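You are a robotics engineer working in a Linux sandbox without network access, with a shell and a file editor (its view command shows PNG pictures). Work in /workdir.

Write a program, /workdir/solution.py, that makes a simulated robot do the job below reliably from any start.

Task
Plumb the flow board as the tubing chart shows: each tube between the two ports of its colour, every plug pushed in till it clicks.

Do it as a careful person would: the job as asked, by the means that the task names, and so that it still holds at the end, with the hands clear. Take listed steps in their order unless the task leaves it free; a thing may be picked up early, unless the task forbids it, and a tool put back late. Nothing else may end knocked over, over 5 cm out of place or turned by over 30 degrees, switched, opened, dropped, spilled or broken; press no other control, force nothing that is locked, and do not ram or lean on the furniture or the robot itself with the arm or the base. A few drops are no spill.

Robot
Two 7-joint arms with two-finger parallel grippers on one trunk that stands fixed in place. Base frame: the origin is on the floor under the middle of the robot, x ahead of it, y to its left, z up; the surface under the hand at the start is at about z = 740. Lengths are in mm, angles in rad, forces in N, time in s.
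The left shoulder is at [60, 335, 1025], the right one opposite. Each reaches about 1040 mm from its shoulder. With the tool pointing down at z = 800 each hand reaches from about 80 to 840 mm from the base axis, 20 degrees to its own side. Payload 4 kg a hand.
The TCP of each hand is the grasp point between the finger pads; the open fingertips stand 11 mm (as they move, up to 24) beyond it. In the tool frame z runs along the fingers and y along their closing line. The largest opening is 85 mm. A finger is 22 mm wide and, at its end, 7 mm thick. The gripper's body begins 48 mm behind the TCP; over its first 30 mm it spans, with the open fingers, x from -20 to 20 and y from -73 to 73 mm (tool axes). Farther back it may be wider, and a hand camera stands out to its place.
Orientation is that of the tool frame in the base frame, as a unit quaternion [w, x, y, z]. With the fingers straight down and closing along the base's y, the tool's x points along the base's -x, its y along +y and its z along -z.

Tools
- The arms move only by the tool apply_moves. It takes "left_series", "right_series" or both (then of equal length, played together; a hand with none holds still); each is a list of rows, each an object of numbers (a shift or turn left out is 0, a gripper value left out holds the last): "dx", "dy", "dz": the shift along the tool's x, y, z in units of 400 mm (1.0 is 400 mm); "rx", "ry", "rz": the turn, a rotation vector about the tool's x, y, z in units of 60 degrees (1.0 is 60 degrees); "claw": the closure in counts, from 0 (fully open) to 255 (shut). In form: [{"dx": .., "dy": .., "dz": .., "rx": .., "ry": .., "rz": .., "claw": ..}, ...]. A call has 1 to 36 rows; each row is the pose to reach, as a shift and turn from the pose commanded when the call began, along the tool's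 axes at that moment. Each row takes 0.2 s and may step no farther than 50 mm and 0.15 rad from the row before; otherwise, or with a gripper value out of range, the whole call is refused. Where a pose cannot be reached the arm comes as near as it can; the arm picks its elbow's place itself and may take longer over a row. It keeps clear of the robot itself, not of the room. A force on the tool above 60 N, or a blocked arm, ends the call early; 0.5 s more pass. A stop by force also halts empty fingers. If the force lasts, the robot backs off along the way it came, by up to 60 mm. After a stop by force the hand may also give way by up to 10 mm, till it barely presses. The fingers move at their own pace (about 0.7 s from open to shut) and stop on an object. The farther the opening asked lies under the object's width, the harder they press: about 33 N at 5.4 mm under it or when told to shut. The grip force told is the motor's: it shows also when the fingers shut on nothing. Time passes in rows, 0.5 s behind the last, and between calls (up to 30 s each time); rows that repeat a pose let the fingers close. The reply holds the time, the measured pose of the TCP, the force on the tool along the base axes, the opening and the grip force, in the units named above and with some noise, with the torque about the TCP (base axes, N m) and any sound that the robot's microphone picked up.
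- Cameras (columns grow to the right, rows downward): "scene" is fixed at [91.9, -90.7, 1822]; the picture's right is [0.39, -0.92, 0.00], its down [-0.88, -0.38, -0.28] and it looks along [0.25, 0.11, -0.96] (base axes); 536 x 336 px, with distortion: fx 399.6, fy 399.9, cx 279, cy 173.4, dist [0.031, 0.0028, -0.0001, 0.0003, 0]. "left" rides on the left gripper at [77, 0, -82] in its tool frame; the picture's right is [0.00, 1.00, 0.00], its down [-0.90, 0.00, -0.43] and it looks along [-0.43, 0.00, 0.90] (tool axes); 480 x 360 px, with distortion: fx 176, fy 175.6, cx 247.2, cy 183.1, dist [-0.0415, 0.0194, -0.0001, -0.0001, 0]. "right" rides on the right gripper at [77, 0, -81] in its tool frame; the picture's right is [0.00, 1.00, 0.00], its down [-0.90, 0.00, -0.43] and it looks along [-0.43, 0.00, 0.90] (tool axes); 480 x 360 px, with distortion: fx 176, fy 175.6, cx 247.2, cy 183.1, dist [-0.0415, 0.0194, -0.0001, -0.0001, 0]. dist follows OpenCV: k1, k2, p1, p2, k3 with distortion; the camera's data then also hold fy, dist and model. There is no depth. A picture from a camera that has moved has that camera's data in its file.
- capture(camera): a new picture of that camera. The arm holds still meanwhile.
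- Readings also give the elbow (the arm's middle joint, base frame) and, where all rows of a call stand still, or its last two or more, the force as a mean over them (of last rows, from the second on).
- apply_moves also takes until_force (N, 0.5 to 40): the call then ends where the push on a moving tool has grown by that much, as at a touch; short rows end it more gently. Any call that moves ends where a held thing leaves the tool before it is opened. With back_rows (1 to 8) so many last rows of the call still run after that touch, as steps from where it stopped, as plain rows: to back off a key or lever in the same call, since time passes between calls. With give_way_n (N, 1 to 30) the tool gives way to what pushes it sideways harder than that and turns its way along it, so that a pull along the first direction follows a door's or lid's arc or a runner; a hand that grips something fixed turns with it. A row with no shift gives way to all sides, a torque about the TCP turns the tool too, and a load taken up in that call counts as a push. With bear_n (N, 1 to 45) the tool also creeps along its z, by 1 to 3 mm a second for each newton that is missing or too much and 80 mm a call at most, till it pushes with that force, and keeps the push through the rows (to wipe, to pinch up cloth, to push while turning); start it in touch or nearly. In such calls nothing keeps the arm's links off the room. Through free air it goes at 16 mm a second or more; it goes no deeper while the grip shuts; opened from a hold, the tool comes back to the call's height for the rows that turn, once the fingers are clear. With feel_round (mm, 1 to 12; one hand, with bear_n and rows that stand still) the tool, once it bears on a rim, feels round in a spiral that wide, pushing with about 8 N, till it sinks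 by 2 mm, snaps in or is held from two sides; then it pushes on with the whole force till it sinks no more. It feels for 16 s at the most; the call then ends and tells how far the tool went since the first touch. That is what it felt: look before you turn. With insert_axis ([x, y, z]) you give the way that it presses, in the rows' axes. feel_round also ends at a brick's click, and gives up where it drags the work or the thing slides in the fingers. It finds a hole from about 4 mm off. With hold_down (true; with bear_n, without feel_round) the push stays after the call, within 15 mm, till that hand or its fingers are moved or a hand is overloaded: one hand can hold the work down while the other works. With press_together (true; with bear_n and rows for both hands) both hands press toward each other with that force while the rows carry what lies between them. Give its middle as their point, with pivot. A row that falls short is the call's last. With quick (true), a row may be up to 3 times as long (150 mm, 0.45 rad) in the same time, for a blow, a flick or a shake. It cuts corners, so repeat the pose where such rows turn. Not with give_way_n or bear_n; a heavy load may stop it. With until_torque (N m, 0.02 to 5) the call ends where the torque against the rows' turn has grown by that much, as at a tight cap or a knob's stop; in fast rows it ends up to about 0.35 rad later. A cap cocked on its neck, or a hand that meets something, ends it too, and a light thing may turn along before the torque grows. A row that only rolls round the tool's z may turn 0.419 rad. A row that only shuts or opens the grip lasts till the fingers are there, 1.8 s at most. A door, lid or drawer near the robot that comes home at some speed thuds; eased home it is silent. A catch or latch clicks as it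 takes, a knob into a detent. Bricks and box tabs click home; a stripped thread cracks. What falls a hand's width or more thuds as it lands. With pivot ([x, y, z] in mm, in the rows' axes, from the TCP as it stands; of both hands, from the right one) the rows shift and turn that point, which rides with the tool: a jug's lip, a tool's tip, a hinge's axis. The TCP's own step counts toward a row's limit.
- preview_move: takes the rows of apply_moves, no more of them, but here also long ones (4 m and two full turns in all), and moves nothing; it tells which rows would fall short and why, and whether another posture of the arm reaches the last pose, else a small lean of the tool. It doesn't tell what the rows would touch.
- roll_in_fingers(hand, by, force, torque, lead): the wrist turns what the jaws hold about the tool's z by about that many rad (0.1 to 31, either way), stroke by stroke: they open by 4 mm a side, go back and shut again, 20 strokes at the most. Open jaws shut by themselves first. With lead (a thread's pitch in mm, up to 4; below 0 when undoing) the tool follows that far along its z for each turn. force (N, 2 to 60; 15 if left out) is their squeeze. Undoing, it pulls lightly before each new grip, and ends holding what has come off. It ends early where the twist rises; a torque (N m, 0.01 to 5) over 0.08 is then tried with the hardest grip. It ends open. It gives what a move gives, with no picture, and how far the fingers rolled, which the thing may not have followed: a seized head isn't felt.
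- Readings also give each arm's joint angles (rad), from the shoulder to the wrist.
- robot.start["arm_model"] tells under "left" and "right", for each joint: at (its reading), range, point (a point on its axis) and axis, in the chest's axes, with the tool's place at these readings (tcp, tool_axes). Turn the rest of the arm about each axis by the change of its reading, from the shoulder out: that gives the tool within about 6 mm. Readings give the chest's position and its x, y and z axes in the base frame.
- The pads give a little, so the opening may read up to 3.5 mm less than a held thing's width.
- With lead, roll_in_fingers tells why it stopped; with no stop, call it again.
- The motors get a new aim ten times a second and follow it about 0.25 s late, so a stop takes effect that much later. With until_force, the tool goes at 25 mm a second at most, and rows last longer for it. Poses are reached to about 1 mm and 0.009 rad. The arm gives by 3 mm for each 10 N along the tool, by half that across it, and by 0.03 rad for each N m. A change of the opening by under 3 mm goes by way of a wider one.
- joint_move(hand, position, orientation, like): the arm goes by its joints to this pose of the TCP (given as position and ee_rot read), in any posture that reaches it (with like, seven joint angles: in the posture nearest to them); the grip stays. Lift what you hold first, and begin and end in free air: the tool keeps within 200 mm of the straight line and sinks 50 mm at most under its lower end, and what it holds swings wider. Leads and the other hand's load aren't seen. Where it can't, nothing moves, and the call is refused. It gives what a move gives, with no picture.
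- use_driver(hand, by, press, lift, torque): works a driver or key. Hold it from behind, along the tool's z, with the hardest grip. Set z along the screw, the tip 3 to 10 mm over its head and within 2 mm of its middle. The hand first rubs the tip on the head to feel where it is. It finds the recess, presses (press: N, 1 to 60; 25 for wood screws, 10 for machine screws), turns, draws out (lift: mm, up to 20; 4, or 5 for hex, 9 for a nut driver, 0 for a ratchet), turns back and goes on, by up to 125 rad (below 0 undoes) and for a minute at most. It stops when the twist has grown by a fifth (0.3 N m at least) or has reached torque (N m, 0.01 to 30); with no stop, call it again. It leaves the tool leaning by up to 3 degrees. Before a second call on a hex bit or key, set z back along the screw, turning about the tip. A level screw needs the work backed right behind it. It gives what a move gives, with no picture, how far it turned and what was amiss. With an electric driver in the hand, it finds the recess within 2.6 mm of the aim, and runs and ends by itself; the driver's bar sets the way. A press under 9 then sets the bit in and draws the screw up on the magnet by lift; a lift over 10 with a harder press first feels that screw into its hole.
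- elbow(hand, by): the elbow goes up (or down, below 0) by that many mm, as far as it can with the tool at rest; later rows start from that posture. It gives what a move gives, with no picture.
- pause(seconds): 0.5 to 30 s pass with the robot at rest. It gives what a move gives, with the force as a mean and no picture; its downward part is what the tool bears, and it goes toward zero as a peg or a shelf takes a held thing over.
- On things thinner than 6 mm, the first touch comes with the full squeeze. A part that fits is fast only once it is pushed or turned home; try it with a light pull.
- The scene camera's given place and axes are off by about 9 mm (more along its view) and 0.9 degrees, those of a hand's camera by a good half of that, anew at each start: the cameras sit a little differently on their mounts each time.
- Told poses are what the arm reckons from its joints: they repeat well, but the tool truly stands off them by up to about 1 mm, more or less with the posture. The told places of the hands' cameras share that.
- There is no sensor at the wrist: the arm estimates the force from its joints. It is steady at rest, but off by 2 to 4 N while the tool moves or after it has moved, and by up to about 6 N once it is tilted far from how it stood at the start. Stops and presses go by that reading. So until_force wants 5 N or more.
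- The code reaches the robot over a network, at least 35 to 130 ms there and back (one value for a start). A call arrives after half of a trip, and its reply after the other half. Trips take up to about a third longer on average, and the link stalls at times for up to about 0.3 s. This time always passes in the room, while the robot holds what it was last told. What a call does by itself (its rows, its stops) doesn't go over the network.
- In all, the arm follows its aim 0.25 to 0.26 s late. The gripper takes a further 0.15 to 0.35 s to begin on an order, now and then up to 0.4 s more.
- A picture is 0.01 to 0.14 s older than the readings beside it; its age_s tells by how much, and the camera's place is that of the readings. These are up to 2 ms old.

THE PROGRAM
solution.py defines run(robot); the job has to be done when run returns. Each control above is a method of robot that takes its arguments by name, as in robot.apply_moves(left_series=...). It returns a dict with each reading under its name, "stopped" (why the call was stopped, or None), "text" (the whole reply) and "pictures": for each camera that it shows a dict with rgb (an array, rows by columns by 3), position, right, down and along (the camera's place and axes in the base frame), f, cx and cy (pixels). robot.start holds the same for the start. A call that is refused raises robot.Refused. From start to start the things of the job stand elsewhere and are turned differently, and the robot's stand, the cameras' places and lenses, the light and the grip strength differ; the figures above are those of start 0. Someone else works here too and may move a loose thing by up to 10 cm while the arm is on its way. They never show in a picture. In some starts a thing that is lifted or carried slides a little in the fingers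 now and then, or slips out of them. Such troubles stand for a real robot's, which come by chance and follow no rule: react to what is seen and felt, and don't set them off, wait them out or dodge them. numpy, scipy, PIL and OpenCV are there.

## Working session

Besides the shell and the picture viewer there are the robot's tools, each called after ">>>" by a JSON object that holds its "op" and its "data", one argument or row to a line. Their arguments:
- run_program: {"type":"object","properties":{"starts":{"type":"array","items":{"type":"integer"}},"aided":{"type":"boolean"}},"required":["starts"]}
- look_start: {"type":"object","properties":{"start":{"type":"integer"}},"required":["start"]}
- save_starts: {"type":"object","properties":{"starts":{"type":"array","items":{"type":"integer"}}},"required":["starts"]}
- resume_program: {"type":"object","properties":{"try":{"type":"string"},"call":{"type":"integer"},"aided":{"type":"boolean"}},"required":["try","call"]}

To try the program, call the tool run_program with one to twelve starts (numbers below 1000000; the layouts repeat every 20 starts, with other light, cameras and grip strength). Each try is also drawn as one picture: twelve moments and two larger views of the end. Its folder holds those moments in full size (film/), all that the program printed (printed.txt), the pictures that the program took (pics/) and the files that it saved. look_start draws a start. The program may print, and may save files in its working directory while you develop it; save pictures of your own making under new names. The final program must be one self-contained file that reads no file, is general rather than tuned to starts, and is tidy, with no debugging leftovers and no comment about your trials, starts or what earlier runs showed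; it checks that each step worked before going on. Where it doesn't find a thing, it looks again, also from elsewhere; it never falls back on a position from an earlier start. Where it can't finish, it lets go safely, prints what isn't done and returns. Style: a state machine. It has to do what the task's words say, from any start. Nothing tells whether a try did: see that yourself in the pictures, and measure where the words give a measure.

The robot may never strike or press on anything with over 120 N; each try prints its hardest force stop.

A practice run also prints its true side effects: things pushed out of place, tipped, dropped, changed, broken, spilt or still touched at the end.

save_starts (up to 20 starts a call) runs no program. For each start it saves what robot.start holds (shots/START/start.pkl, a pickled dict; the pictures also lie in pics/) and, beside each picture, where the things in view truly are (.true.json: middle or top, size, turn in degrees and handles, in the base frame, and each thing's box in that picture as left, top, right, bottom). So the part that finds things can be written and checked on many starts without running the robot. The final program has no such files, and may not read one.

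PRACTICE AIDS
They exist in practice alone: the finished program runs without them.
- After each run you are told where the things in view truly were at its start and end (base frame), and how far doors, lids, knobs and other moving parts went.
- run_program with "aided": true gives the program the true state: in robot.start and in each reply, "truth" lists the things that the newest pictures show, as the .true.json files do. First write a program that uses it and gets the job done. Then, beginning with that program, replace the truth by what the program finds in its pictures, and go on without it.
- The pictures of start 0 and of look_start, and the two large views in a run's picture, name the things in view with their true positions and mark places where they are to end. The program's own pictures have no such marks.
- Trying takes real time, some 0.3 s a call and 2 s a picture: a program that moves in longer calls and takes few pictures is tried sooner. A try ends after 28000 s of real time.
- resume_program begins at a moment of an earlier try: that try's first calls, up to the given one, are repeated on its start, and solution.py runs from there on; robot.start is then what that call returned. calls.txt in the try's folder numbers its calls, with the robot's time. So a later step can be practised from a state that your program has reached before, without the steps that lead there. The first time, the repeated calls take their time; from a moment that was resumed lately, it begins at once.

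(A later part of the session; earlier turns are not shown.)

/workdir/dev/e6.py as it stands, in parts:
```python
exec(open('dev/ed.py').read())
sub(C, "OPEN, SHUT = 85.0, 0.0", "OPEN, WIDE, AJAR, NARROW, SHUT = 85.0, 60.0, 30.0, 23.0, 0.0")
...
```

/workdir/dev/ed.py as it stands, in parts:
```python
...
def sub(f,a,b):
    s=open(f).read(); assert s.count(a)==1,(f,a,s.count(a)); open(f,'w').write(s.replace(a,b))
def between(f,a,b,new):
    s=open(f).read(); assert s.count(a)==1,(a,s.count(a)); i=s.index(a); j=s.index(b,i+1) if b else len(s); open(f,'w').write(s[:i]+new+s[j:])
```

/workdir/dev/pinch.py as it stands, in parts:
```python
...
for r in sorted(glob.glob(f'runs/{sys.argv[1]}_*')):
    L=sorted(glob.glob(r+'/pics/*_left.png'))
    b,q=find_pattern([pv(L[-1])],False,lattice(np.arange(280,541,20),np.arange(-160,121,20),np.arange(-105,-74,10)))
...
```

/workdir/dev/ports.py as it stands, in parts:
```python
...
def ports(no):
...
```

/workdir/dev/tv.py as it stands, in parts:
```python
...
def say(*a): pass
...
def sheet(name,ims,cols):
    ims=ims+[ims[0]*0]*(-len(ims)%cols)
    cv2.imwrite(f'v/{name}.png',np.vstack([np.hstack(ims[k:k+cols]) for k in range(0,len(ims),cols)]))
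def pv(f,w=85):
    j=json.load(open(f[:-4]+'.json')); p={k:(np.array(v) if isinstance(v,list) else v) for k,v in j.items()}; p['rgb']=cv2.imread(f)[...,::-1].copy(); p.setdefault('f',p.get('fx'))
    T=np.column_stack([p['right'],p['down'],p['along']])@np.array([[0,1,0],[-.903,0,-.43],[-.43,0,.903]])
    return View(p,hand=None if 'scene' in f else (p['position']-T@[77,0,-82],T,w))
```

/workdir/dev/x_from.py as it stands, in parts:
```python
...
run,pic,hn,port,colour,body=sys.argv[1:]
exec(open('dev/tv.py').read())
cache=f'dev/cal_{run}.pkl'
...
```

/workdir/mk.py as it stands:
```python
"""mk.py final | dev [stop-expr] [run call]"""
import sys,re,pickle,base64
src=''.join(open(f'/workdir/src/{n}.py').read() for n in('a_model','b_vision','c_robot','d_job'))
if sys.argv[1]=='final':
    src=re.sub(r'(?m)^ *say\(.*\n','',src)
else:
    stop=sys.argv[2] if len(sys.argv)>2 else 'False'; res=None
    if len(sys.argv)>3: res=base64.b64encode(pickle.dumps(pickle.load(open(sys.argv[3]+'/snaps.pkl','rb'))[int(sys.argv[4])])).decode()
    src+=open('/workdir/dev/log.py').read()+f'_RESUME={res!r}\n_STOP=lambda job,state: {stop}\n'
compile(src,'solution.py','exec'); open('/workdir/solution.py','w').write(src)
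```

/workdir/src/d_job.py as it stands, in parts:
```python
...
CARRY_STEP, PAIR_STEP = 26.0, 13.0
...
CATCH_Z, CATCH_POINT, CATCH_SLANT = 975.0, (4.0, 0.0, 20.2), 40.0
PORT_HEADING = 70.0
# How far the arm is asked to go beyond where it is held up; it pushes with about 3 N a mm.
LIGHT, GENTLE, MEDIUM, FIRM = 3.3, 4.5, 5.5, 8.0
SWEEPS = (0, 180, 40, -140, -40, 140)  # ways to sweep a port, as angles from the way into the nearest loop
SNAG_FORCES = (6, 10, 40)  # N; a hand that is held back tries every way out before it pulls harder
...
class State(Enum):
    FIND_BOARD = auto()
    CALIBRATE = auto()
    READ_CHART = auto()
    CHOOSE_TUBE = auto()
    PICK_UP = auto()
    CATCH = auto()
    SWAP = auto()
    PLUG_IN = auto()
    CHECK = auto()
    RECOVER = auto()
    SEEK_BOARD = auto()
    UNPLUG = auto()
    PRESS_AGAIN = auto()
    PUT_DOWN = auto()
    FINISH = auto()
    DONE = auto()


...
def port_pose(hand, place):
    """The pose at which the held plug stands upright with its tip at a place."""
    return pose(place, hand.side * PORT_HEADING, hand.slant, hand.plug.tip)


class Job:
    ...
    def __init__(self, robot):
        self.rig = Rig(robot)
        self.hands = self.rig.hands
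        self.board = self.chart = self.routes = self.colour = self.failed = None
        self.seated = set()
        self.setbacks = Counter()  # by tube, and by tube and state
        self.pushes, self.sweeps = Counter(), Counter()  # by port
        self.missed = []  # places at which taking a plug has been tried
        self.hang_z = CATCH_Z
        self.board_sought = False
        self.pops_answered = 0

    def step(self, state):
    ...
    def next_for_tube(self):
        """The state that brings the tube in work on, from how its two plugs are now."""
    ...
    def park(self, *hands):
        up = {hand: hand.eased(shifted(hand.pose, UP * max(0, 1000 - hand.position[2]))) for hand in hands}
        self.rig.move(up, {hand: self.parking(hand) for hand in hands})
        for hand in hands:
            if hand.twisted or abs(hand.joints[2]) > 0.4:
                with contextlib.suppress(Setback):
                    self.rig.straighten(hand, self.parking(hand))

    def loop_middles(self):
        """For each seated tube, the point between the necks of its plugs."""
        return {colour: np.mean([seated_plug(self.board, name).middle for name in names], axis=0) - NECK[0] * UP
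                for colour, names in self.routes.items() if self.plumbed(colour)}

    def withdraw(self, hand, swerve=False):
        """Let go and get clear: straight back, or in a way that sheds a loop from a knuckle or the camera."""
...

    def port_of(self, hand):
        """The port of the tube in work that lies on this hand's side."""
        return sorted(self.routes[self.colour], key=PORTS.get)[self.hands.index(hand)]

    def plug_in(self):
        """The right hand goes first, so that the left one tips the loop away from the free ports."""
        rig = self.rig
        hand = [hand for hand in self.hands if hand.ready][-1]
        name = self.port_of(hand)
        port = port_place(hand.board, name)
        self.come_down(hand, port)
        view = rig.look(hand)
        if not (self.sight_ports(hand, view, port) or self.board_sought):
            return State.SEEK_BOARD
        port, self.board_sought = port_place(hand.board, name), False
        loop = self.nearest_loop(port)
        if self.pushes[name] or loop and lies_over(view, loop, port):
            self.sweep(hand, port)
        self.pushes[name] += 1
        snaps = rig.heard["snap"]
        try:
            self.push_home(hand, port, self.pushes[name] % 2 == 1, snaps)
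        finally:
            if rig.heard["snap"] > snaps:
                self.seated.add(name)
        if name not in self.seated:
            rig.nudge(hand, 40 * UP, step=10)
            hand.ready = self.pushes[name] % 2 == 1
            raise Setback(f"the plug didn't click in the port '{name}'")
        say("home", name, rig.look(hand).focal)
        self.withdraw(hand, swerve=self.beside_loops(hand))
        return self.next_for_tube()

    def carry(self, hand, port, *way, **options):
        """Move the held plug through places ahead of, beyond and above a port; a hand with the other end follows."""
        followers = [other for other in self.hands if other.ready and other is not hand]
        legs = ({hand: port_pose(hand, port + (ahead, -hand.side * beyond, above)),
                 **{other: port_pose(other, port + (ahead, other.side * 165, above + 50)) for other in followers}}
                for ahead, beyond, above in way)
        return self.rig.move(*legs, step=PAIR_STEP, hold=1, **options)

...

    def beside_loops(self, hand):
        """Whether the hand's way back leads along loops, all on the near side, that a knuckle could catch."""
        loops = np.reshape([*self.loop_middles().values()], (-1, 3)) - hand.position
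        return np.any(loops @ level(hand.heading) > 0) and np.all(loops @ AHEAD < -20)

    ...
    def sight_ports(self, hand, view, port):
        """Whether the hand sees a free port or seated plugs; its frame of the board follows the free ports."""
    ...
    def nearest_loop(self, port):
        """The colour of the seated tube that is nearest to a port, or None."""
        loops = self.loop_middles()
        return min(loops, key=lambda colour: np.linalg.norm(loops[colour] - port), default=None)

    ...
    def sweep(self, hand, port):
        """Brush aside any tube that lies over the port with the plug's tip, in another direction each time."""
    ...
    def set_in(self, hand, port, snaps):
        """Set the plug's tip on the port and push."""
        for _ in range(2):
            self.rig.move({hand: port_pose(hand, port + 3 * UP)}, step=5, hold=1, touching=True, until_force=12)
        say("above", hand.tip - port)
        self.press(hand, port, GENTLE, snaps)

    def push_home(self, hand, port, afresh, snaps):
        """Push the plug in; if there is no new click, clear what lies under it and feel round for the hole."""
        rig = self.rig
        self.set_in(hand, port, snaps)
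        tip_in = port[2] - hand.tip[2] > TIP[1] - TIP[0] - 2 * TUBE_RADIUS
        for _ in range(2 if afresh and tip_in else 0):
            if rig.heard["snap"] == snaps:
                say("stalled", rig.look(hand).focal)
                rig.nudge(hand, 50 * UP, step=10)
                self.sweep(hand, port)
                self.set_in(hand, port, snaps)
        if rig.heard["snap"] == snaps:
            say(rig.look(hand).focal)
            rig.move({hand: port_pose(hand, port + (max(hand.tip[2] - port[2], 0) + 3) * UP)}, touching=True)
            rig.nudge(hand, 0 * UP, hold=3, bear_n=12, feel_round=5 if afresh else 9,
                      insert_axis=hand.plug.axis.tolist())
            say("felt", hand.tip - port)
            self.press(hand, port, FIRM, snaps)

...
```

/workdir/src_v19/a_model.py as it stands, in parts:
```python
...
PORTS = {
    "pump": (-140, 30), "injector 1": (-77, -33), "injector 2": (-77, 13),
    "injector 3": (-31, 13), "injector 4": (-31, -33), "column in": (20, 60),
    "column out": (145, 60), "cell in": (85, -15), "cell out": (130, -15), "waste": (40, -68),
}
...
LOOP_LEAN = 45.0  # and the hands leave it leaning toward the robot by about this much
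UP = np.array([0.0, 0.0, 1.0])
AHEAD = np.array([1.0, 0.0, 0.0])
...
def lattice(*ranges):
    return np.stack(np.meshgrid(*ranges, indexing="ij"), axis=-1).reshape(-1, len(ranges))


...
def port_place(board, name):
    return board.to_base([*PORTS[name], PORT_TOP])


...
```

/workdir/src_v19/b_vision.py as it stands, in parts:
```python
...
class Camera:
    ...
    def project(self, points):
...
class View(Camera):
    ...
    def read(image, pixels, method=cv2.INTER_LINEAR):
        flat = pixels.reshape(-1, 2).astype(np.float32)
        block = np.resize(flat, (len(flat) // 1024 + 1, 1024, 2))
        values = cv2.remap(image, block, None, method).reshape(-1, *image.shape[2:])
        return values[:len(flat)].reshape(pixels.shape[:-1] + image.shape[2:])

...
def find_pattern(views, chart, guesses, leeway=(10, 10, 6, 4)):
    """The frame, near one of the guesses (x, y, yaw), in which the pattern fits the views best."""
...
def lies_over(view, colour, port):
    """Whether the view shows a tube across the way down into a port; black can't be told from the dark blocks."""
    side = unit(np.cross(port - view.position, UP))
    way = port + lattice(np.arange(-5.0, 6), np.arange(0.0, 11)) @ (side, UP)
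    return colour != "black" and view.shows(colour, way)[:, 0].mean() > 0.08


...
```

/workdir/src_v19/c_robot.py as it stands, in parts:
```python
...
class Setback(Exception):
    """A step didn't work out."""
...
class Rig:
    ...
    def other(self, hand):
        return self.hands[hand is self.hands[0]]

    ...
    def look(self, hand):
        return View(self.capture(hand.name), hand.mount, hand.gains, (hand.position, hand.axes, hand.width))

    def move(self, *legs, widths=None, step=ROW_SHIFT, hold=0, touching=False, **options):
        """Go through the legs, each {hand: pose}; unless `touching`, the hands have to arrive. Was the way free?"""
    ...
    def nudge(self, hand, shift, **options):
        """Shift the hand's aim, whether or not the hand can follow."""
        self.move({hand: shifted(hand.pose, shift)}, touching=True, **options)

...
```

View /workdir/v/ends100.png

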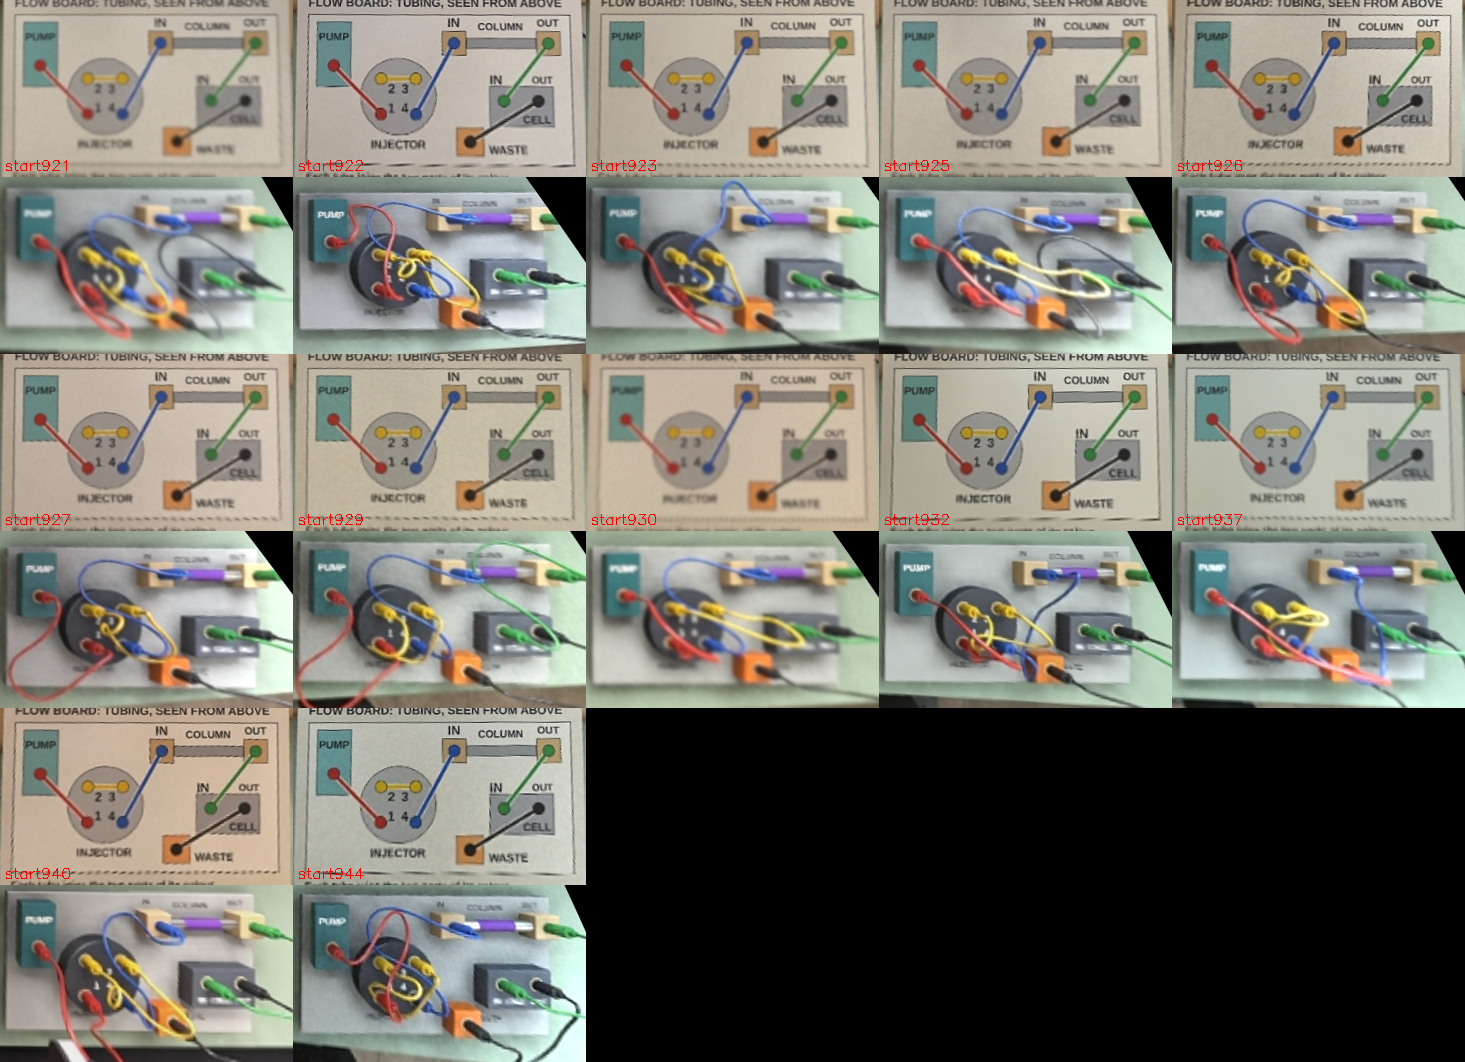

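```bash
cd /workdir && ls runs/099_start924/pics | grep png | tail -30 | tr '\n' ' '; echo; ls runs/100_start940/pics | grep png | sed -n 42,110p | tr '\n' ' '; cat > dev/zz.py <<'EOF'
exec(open('dev/tv.py').read())
ims=[]
for a in sys.argv[2:]:
    r,pic,port=a.split(':'); r='runs/'+r
    L=sorted(glob.glob(r+'/pics/*_left.png'))
    b,q=find_pattern([pv(L[-1])],False,lattice(np.arange(280,541,20),np.arange(-160,121,20),np.arange(-105,-74,10)))
    v=pv(f'{r}/pics/{pic}.png'); p=port_place(b,port.replace('_',' '))+15*UP
    c=v.project(p); d=np.linalg.norm(p-v.position); S=480; sc=S/(150*176/d)
    M=np.array([[sc,0,S/2-c[0]*sc],[0,sc,S/2-c[1]*sc]])
    im=cv2.warpAffine(np.clip(v.rgb*170/np.percentile(v.rgb,80),0,255).astype(np.uint8)[...,::-1].copy(),M,(S,S),flags=cv2.INTER_CUBIC)
    if d<170: im=im[::-1,::-1].copy()
    cv2.putText(im,a,(4,S-8),0,0.5,(0,0,255)); ims.append(im)
sheet('a',ims,int(sys.argv[1]))
EOF
python dev/zz.py 3 100_start944:294_left:injector_2 100_start944:309_left:injector_1 100_start944:310_right:injector_1 100_start944:344_right:injector_1 100_start944:402_right:injector_1 100_start944:439_left:injector_1
```

```text
248_left.png 249_right.png 251_right.png 255_right.png 262_left.png 264_left.png 267_left.png 269_left.png 271_left.png 276_right.png 292_left.png 310_left.png 311_right.png 313_right.png 317_right.png 325_left.png 327_left.png 329_left.png 331_left.png 333_left.png 340_right.png 360_right.png 384_right.png 386_right.png 388_right.png 390_right.png 397_right.png 412_left.png 428_left.png 429_right.png 
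175_left.png 176_right.png 178_right.png 182_right.png 190_left.png 192_left.png 194_left.png 196_left.png 198_left.png 204_right.png 236_left.png 257_left.png 308_left.png 309_right.png 311_left.png 312_right.png 314_left.png 315_right.png 317_left.png 318_right.png 322_left.png 323_right.png 325_left.png 329_left.png 339_right.png 341_right.png 343_right.png 345_right.png 356_left.png 358_left.png 360_left.png 362_left.png 367_right.png 383_left.png 401_left.png 402_right.png 404_right.png 408_right.png 415_left.png 417_left.png 419_left.png 421_left.png 427_right.png 443_left.png 460_left.png 461_right.png 463_right.png 467_right.png 476_left.png 478_left.png 480_left.png 482_left.png 484_left.png 491_right.png 505_left.png 520_left.png 521_right.png 
```

View /workdir/v/a.png

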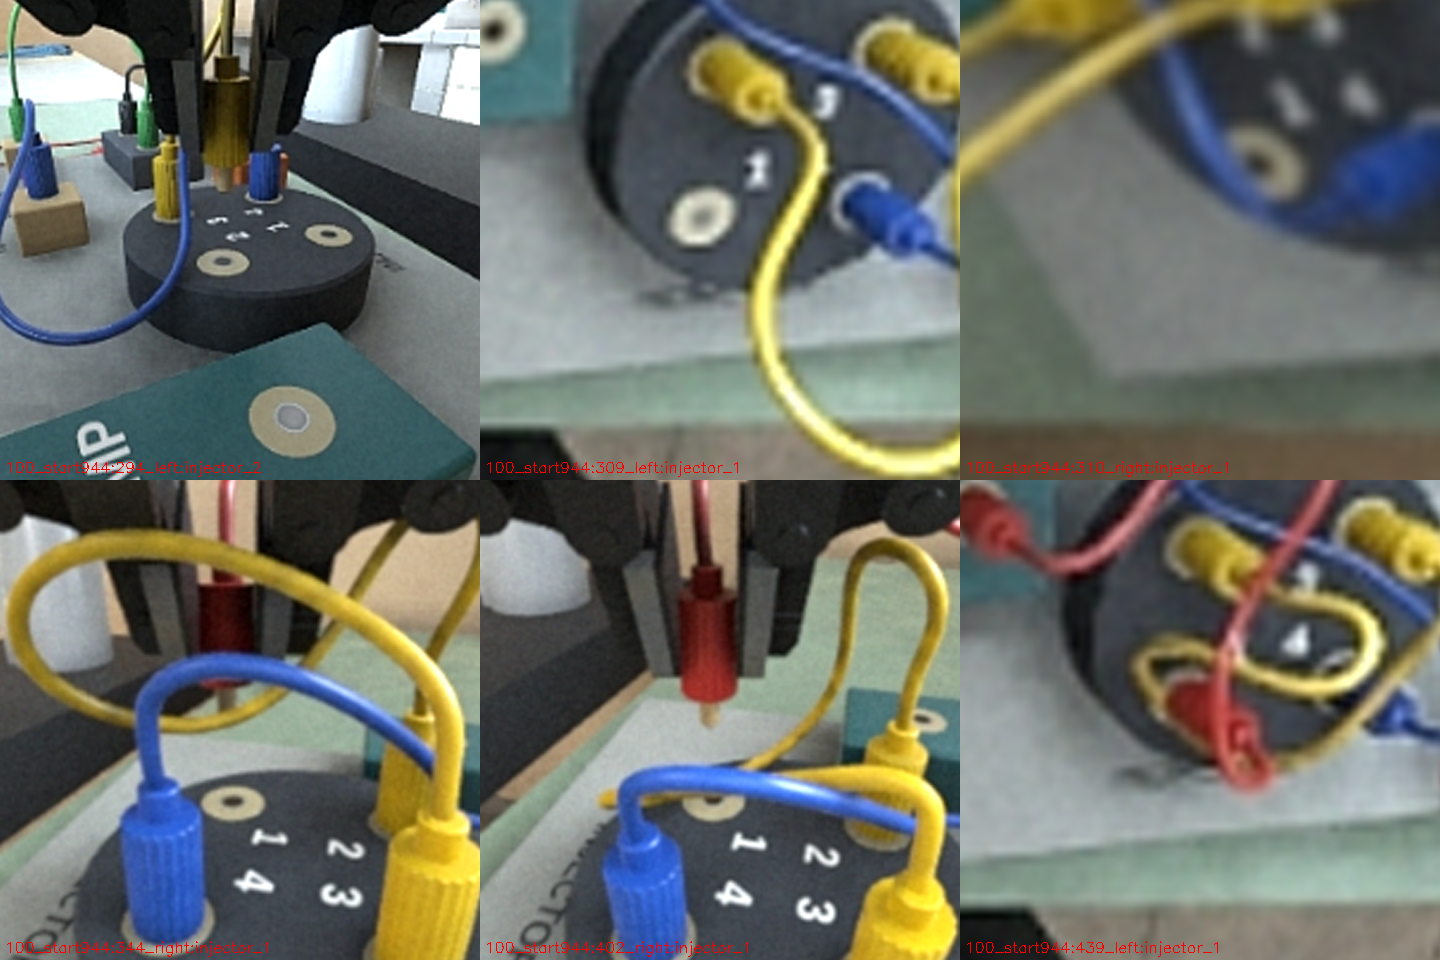

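```bash
cd /workdir && python dev/zz.py 3 100_start940:236_left:injector_4 100_start940:257_left:injector_4 100_start940:308_left:column_in 099_start924:340_right:injector_1 099_start924:360_right:injector_1 099_start924:397_right:injector_1; sed -n 200,290p runs/100_start940/calls.txt | tr '\n' ';'; echo; sed -n 285,302p runs/100_start944/calls.txt | tr '\n' ';'; echo;  sed -n 285,330p runs/099_start924/calls.txt | tr '\n' ';'; cat dev/x_from.py; cat /tmp/b1.txt
```

```text
200 402.5 s apply_moves;201 407.1 s apply_moves;202 407.2 s capture;203 409.0 s apply_moves;204 410.0 s apply_moves;205 411.0 s apply_moves;206 412.0 s apply_moves;207 413.0 s apply_moves;208 413.8 s apply_moves;209 414.6 s apply_moves;210 432.0 s apply_moves;211 433.0 s apply_moves;212 434.0 s apply_moves;213 435.0 s apply_moves;214 435.8 s apply_moves;215 437.4 s apply_moves;216 438.1 s apply_moves;217 439.4 s apply_moves;218 445.9 s apply_moves;219 448.9 s apply_moves;220 452.1 s apply_moves;221 452.2 s capture;222 459.2 s apply_moves;223 460.9 s apply_moves;224 461.8 s apply_moves;225 462.8 s apply_moves;226 463.9 s apply_moves;227 464.8 s apply_moves;228 465.8 s apply_moves;229 466.6 s apply_moves;230 467.4 s apply_moves;231 484.8 s apply_moves;232 485.8 s apply_moves;233 486.8 s apply_moves;234 487.8 s apply_moves;235 488.8 s apply_moves;236 489.8 s apply_moves;237 490.8 s apply_moves;238 491.6 s apply_moves;239 493.2 s apply_moves;240 494.0 s apply_moves;241 495.0 s apply_moves;242 499.0 s apply_moves;243 502.6 s apply_moves;244 504.0 s apply_moves;245 506.2 s apply_moves;246 507.0 s apply_moves;247 508.4 s apply_moves;248 509.6 s apply_moves;249 510.8 s apply_moves;250 517.3 s apply_moves;251 520.3 s apply_moves;252 521.9 s apply_moves;253 527.0 s apply_moves;254 528.9 s apply_moves;255 531.1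 s apply_moves;256 531.9 s apply_moves;257 533.3 s apply_moves;258 534.7 s apply_moves;259 535.7 s apply_moves;260 542.3 s apply_moves;261 546.0 s apply_moves;262 547.2 s apply_moves;263 548.2 s apply_moves;264 554.7 s apply_moves;265 557.7 s apply_moves;266 558.7 s apply_moves;267 560.4 s apply_moves;268 560.5 s capture;269 560.6 s capture;270 564.0 s apply_moves;271 564.1 s capture;272 564.2 s capture;273 567.3 s apply_moves;274 567.4 s capture;275 567.5 s capture;276 570.0 s apply_moves;277 570.1 s capture;278 570.2 s capture;279 571.7 s apply_moves;280 572.9 s apply_moves;281 573.0 s capture;282 573.1 s capture;283 584.6 s apply_moves;284 584.7 s capture;285 588.2 s preview_move;286 588.3 s preview_move;287 593.5 s apply_moves;288 593.5 s capture;289 596.4 s apply_moves;290 598.2 s apply_moves;
285 556.0 s pause;286 556.1 s capture;287 557.4 s pause;288 557.5 s capture;289 562.3 s pause;290 562.3 s capture;291 564.5 s apply_moves;292 564.6 s capture;293 569.8 s apply_moves;294 569.9 s capture;295 571.3 s apply_moves;296 572.7 s apply_moves;297 577.7 s apply_moves;298 582.5 s apply_moves;299 585.6 s apply_moves;300 585.7 s capture;301 587.5 s apply_moves;302 588.5 s apply_moves;
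285 574.0 s pause;286 574.1 s capture;287 577.0 s pause;288 577.1 s capture;289 579.4 s apply_moves;290 579.5 s capture;291 584.5 s apply_moves;292 584.6 s capture;293 586.2 s apply_moves;294 587.7 s apply_moves;295 592.7 s apply_moves;296 597.5 s apply_moves;297 600.8 s apply_moves;298 600.9 s capture;299 602.7 s apply_moves;300 603.8 s apply_moves;301 604.8 s apply_moves;302 605.8 s apply_moves;303 606.8 s apply_moves;304 607.8 s apply_moves;305 608.8 s apply_moves;306 609.6 s apply_moves;307 610.5 s apply_moves;308 627.9 s apply_moves;309 628.9 s apply_moves;310 629.9 s apply_moves;311 630.9 s apply_moves;312 631.9 s apply_moves;313 632.8 s apply_moves;314 634.4 s apply_moves;315 638.0 s apply_moves;316 641.2 s apply_moves;317 641.3 s capture;318 647.5 s apply_moves;319 648.5 s apply_moves;320 649.5 s apply_moves;321 650.5 s apply_moves;322 651.5 s apply_moves;323 652.5 s apply_moves;324 653.6 s apply_moves;325 654.6 s apply_moves;326 655.4 s apply_moves;327 656.2 s apply_moves;328 673.8 s apply_moves;329 674.8 s apply_moves;330 675.9 s apply_moves;"""x_from.py RUN PIC HAND PORT COLOUR BODYFILE : rebuild the state of a tidy run at a look over a port"""
import sys,subprocess,pickle,os,json,glob
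subprocess.run(['python','mk.py','dev','False'])
run,pic,hn,port,colour,body=sys.argv[1:]
exec(open('dev/tv.py').read())
cache=f'dev/cal_{run}.pkl'
if not os.path.exists(cache):
    out={}
    for h in('left','right'):
        fs=sorted(glob.glob(f'runs/{run}/pics/*_{h}.png'))[2:8]
        b,q=find_pattern([pv(fs[0])],False,lattice(np.arange(280,541,20),np.arange(-160,121,20),np.arange(-105,-74,10)))
        S=[];C=[]
        for f in fs:
            v=pv(f); seen,_=find_pattern([v],False,[(*b.origin[:2],b.yaw)]); r=find_rings(v,seen)
            if len(r)>=3: S.append((v,r)); C.append(plate_colour(v,seen))
        b,m,e=calibrate(S,b); g=np.median(C,axis=0); print(h,b.origin,b.yaw,e,len(S))
        out[h]=([*map(float,b.origin),float(b.yaw)],m.tolist(),(g.mean()/g).tolist())
    pickle.dump(out,open(cache,'wb'))
cal=pickle.load(open(cache,'rb'))
open('solution.py','a').write(f'''
def run(robot):
    job=Job(robot); rig=job.rig; _JOB[:]=job,'X'
    rig.call("pause",seconds=0.5)
    cal={cal!r}
    for h in job.hands:
        b,m,g=cal[h.name]; job.board=h.board=Frame(*b); h.mount=np.array(m); h.gains=np.array(g)
    job.chart=Frame(job.board.origin[0]+250,job.board.origin[1],740,-90)
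    job.routes=dict(black=['waste','cell out'],green=['cell in','column out'],blue=['injector 4','column in'],yellow=['injector 2','injector 3'],red=['pump','injector 1'])
    order=['cell out','waste','column out','cell in','column in','injector 4','injector 3','injector 2','injector 1','pump']
    name={port!r}; job.colour={colour!r}; job.seated=set(order[:order.index(name)]); rig.heard['snap']=len(job.seated)
    L,R=job.hands; hand={hn}; port=port_place(hand.board,name)
    hand.hold(Plug(port+45*UP,-UP)); say(hand.plug,hand.ready,hand.slant)
    o=rig.other(hand)
    if o.on_plug: o.plug=Plug(np.array(CATCH_POINT),np.array([.643,0,.766])); o.ready=True
    def go(*pts,step=8,**k):
        ok=rig.move(*({{hand:port_pose(hand,port+p)}} for p in pts),step=step,touching=True,until_force=12,**k); say(ok,hand.tip-port); rig.look(hand)
    def push():
        job.press(hand,port,GENTLE,rig.heard['snap']); rig.look(hand)
'''+''.join('    '+l for l in open(body)))
if lies_over(rig.look(hand),job.nearest_loop(port),port): job.sweep(hand,port)
job.push_home(hand,port,True,rig.heard['snap']); rig.look(hand)
job.withdraw(hand)
```

View /workdir/v/a.png

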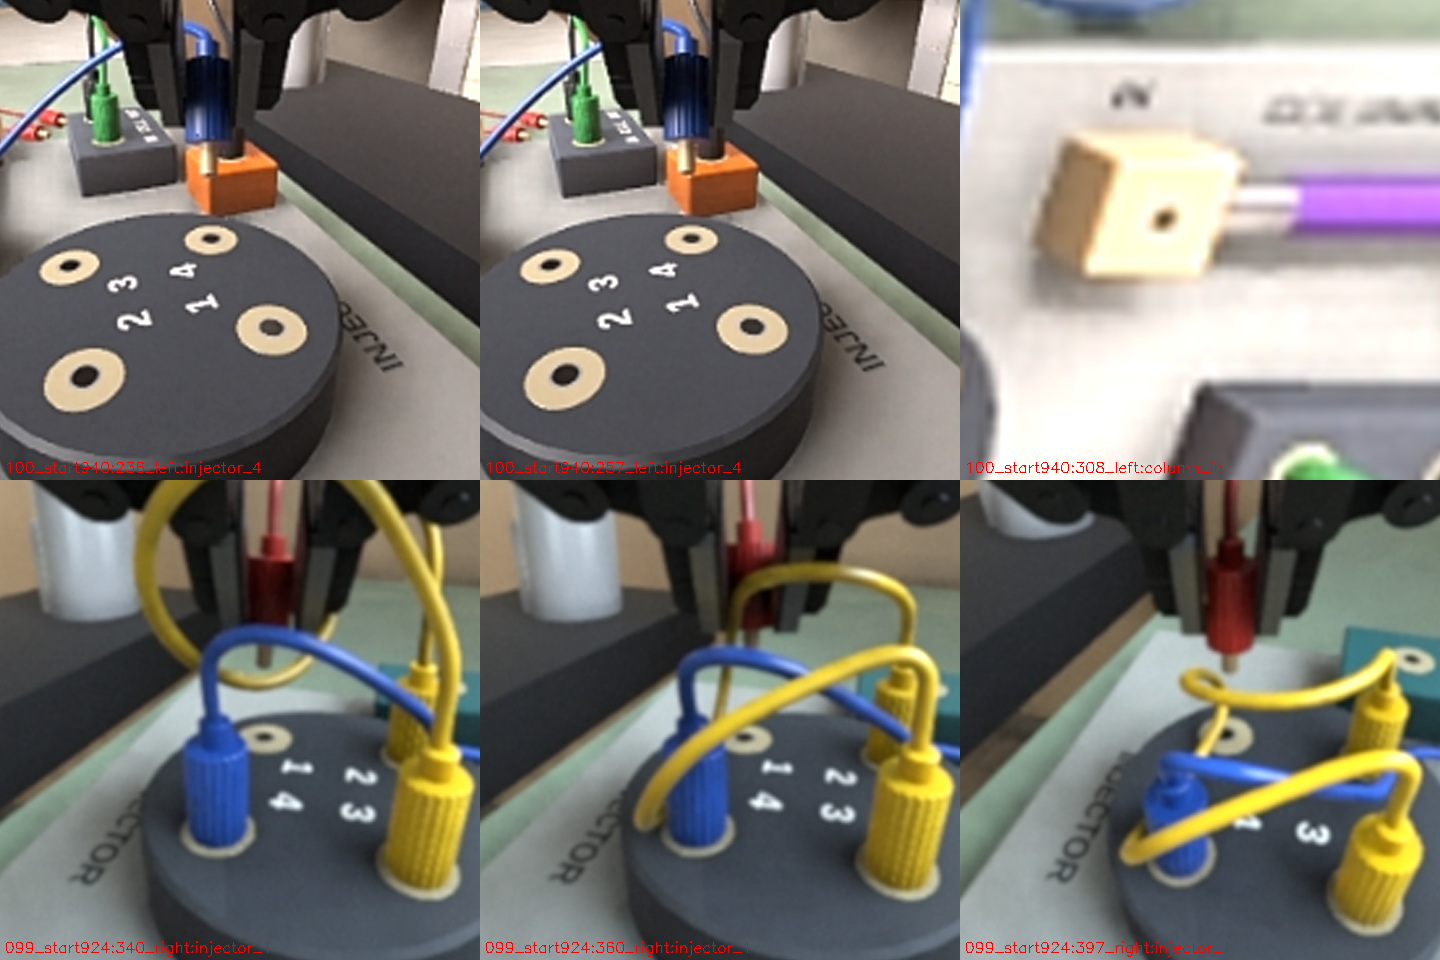

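```bash
cd /workdir && python - <<'EOF'
import cv2,numpy as np
r='runs/100_start940/pics/'
ims=[cv2.resize(cv2.imread(r+n+'.png'),None,fx=1.4,fy=1.4,interpolation=cv2.INTER_CUBIC) for n in ('198_left','204_right','236_left','308_left')]
cv2.imwrite('v/a.png',np.vstack([np.hstack(ims[:2]),np.hstack(ims[2:])]))
EOF
sed -n 165,202p runs/100_start940/calls.txt | tr '\n' ';'; ls runs/100_start940/film
```

```text
165 320.6 s apply_moves;166 320.7 s capture;167 326.0 s apply_moves;168 326.1 s capture;169 327.5 s apply_moves;170 329.0 s apply_moves;171 333.9 s apply_moves;172 338.0 s apply_moves;173 338.1 s capture;174 339.9 s apply_moves;175 340.9 s apply_moves;176 341.9 s apply_moves;177 342.9 s apply_moves;178 343.9 s apply_moves;179 344.9 s apply_moves;180 345.9 s apply_moves;181 346.7 s apply_moves;182 347.9 s apply_moves;183 348.9 s apply_moves;184 357.6 s apply_moves;185 359.9 s apply_moves;186 369.4 s apply_moves;187 371.6 s apply_moves;188 374.6 s apply_moves;189 375.8 s apply_moves;190 377.6 s apply_moves;191 378.5 s apply_moves;192 380.7 s apply_moves;193 381.7 s apply_moves;194 385.1 s apply_moves;195 386.4 s apply_moves;196 389.2 s apply_moves;197 390.4 s apply_moves;198 392.3 s apply_moves;199 393.3 s apply_moves;200 402.5 s apply_moves;201 407.1 s apply_moves;202 407.2 s capture;00_0s.png
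01_39s.png
02_66s.png
03_121s.png
04_157s.png
05_230s.png
06_290s.png
07_410s.png
08_511s.png
09_710s.png
10_833s.png
11_971s.png
```

View /workdir/v/a.png

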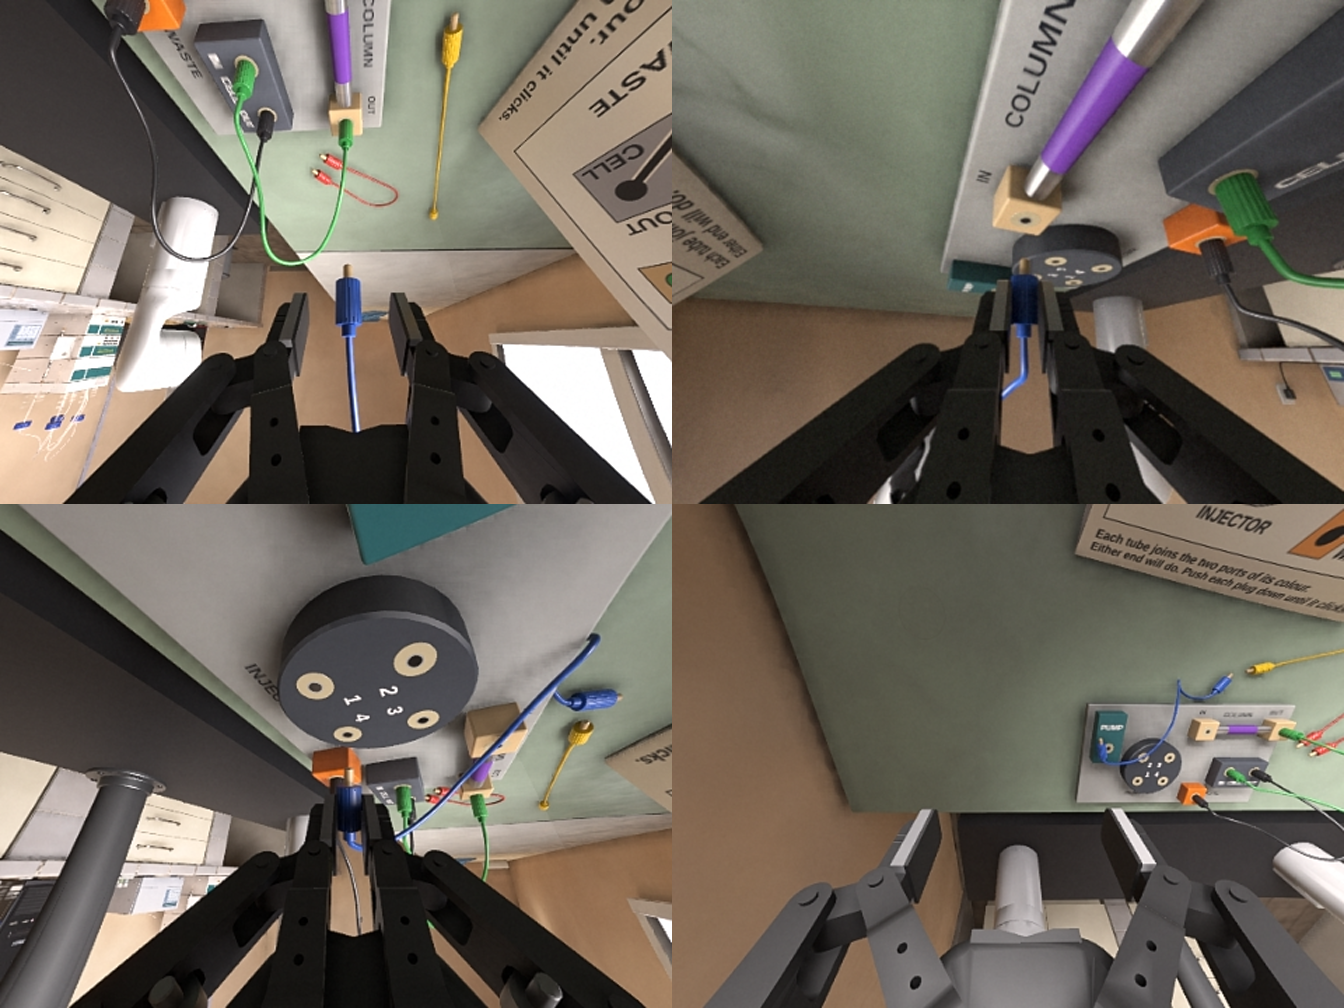

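```bash
cd /workdir && python - <<'EOF'
exec(open('dev/ed.py').read())
sub(D, """        self.seated = set()
""", """        self.seated = set()
        self.crossed = set()  # tubes for which the hands have traded ports
""")
sub(D, """    PLUG_IN = auto()
""", """    PLUG_IN = auto()
    TRADE_PORTS = auto()
""")
between(D, "    def port_of(self, hand):", "    def beside_loops(self, hand):", '''    def port_of(self, hand):
        """The port of the tube in work that lies on this hand's side, unless the hands have traded."""
        names = sorted(self.routes[self.colour], key=PORTS.get, reverse=self.colour in self.crossed)
        return names[self.hands.index(hand)]

    def plug_in(self):
        """The right port comes first, so that the second hand tips the loop away from the free ports."""
        rig = self.rig
        hand = max((hand for hand in self.hands if hand.ready), key=lambda hand: PORTS[self.port_of(hand)])
        name = self.port_of(hand)
        port = port_place(hand.board, name)
        self.come_down(hand, port)
        view = rig.look(hand)
        if not (self.sight_ports(hand, view, port) or self.board_sought):
            return State.SEEK_BOARD
        port, self.board_sought = port_place(hand.board, name), False
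        loop = self.nearest_loop(port)
        if self.pushes[name] or loop and lies_over(view, loop, port):
            self.sweep(hand, port)
        snaps = rig.heard["snap"]
        try:
            self.set_in(hand, port, snaps)
            if rig.heard["snap"] == snaps and rig.other(hand).ready and self.open_side(port) == -hand.side:
                return State.TRADE_PORTS
            self.pushes[name] += 1
            self.push_home(hand, port, self.pushes[name] % 2 == 1, snaps)
        finally:
            if rig.heard["snap"] > snaps:
                self.seated.add(name)
        if name not in self.seated:
            rig.nudge(hand, 40 * UP, step=10)
            hand.ready = self.pushes[name] % 2 == 1
            raise Setback(f"the plug didn't click in the port '{name}'")
        say("home", name, rig.look(hand).focal)
        self.withdraw(hand, swerve=self.beside_loops(hand))
        if self.colour in self.crossed:
            self.park(hand)
        return self.next_for_tube()

    def trade_ports(self):
        """The hand presses a loop down on its port: leave that to the other hand, which comes from the open side."""
        hand = max(self.hands, key=lambda hand: PORTS[self.port_of(hand)])
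        port = port_place(hand.board, self.port_of(hand))
        self.rig.nudge(hand, 35 * UP, step=10)
        self.go_up(hand, port, CLEAR_OF_LOOPS, (0, 70, -70))
        self.crossed ^= {self.colour}
        return State.PLUG_IN

    def carry(self, hand, port, *way, **options):
        """Move the held plug through places that are given from a port; a hand with the other end follows."""
        followers = [other for other in self.hands if other.ready and other is not hand]
        legs = ({hand: port_pose(hand, port + place),
                 **{other: port_pose(other, port + place + FOLLOWING[other.name]) for other in followers}}
                for place in way)
        return self.rig.move(*legs, step=PAIR_STEP, hold=1, **options)

    def open_side(self, port):
        """For a port that a loop leans over, the side away from the loop: left is 1, right is -1. Else 0."""
        ways = (port - middle + LOOP_LEAN * AHEAD for middle in self.loop_middles().values())
        return next((np.copysign(1, way[1]) for way in ways if np.linalg.norm(way[:2]) < 40), 0)

    def go_up(self, hand, port, top, detours):
        """Lift the held plug beside a port by the first free way; a detour sheds a loop from an end of the camera."""
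        aside = 60 * self.open_side(port)
        for ahead in detours:
            say("going up", ahead, self.rig.look(hand).focal)
            self.carry(hand, port, (0, aside, 33), touching=True)
            if self.carry(hand, port, (ahead, aside, 33), (ahead, aside, top), touching=True, until_force=8):
                return

    def come_down(self, hand, port):
        """Bring the held plug to just above a port."""
        over_loops = self.rig.other(hand).ready or self.colour in self.crossed
        top = CLEAR_OF_LOOPS if over_loops and np.linalg.norm(hand.tip - port) > 60 else 70
        if aside := 60 * self.open_side(port):
            # From the side, the loop that leans over the port doesn't get under the fingertips.
            self.carry(hand, port, (0, aside, top), (0, aside, 25))
            if self.carry(hand, port, (0, 0, 25), touching=True, until_force=8):
                return
            self.go_up(hand, port, top, (70, -70))
        self.carry(hand, port, (0, 0, top), (0, 0, 25))

''')
sub(D, '''        """Push the plug in; if there is no new click, clear what lies under it and feel round for the hole."""
        rig = self.rig
        self.set_in(hand, port, snaps)
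''', '''        """If there has been no new click, clear what lies under the plug and feel round for the hole."""
        rig = self.rig
''')
sub(D, """PORT_HEADING = 70.0
""", """PORT_HEADING = 70.0
CLEAR_OF_LOOPS = 150.0  # a height above the ports
FOLLOWING = {"left": (0, 165, 50), "right": (0, -110, 100)}  # where a hand keeps its plug from the leading one
""")
EOF
cat dev/ed.py; grep -n "def beside_loops" src/d_job.py
cat > /tmp/b1.txt <<'EOF'
cd=job.come_down; first=[1]
def come_down(h,p):
    if first: first.pop(); return
    cd(h,p)
job.come_down=come_down
st=State.PLUG_IN
while st is not State.DONE:
    say(st); st=job.step(st)
EOF
python dev/x_from.py 100_start944 0 R "injector 1" red /tmp/b1.txt; cat mk.py
```

```text
A,B,C,D=('/workdir/src/%s.py'%n for n in('a_model','b_vision','c_robot','d_job'))
def sub(f,a,b):
    s=open(f).read(); assert s.count(a)==1,(f,a,s.count(a)); open(f,'w').write(s.replace(a,b))
def between(f,a,b,new):
    s=open(f).read(); assert s.count(a)==1,(a,s.count(a)); i=s.index(a); j=s.index(b,i+1) if b else len(s); open(f,'w').write(s[:i]+new+s[j:])
530:    def beside_loops(self, hand):
left [388.05  -8.03 740.03] -84.00116253648012 0.03182882285877042 6
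right [387.23  -9.11 739.83] -83.89730534340742 0.022300993817196968 6
"""mk.py final | dev [stop-expr] [run call]"""
import sys,re,pickle,base64
src=''.join(open(f'/workdir/src/{n}.py').read() for n in('a_model','b_vision','c_robot','d_job'))
if sys.argv[1]=='final':
    src=re.sub(r'(?m)^ *say\(.*\n','',src)
else:
    stop=sys.argv[2] if len(sys.argv)>2 else 'False'; res=None
    if len(sys.argv)>3: res=base64.b64encode(pickle.dumps(pickle.load(open(sys.argv[3]+'/snaps.pkl','rb'))[int(sys.argv[4])])).decode()
    src+=open('/workdir/dev/log.py').read()+f'_RESUME={res!r}\n_STOP=lambda job,state: {stop}\n'
compile(src,'solution.py','exec'); open('/workdir/solution.py','w').write(src)
```

>>> {"op": "resume_program", "data": {
  "try": "100_start944",
  "call": 300
}}

```text
start 944: the program crashed; ended at 587 s after 1 calls; force stops 0; side effects: flow red tube a is still touched; flow red tube b is still touched; flow yellow tube is still touched; picture: runs/101_start944/film.png
truly, at the start (base frame, mm): red tube middle [494.0, -227.0, 744.0]; red tube plug middle [396.0, -233.0, 747.0], turned 110.0 degrees; red tube plug middle [423.0, -293.0, 747.0], turned -172.0 degrees; yellow tube middle [542.0, -231.0, 743.0]; yellow tube plug middle [554.0, -74.0, 747.0], turned -4.0 degrees; yellow tube plug middle [525.0, -388.0, 747.0], turned 168.0 degrees; blue tube middle [393.0, -307.0, 743.0]; blue tube plug middle [296.0, -319.0, 747.0], turned 114.0 degrees; blue tube plug middle [325.0, -378.0, 747.0], turned 114.0 degrees; green tube middle [447.0, 356.0, 743.0]; green tube plug middle [365.0, 408.0, 747.0], turned 76.0 degrees; green tube plug middle [350.0, 344.0, 747.0], turned 76.0 degrees; black tube middle [477.0, 209.0, 743.0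]; black tube plug middle [399.0, 269.0, 747.0], turned 70.0 degrees; black tube plug middle [379.0, 206.0, 747.0], turned 75.0 degrees; flow board middle [388.0, -8.0, 762.0], turned -84.0 degrees
truly, at the end (base frame, mm): red tube middle [374.0, 147.0, 920.0]; red tube plug middle [345.0, 228.0, 879.0], turned 75.0 degrees; red tube plug middle [346.0, 64.0, 830.0], turned -69.0 degrees; yellow tube middle [369.0, 43.0, 837.0]; yellow tube plug middle [393.0, 69.0, 796.0], turned 73.0 degrees; yellow tube plug middle [397.0, 24.0, 796.0], turned -70.0 degrees; blue tube middle [422.0, 39.0, 807.0]; blue tube plug middle [352.0, 19.0, 795.0], turned 90.0 degrees; blue tube plug middle [450.0, -22.0, 795.0], turned -71.0 degrees; green tube middle [412.0, -160.0, 865.0]; green tube plug middle [381.0, -94.0, 795.0], turned 68.0 degrees; green tube plug middle [462.0, -146.0, 795.0], turned -94.0 degrees; black tube middle [318.0, -123.0, 807.0]; black tube plug middle [386.0, -139.0, 795.0], turned -60.0 degrees; black tube plug middle [324.0, -55.0, 795.0], turned 146.0 degrees; flow board middle [388.0, -8.0, 762.0], turned -84.0 degrees
Traceback (most recent call last):
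  File "solution.py", line 1715, in run
    say(st); st=job.step(st)
                ~~~~~~~~^^^^
  File "solution.py", line 1678, in _lstep
    _SNAPS[_N[0]]=dict(_snap(self),state=state.name,n=_N[0]); _pk.dump(_SNAPS,open('snaps.pkl','wb'))
                                                              ~~~~~~~~^^^^^^^^^^^^^^^^^^^^^^^^^^^^^^^
AttributeError: Can't get local object 'run.<locals>.come_down'
```

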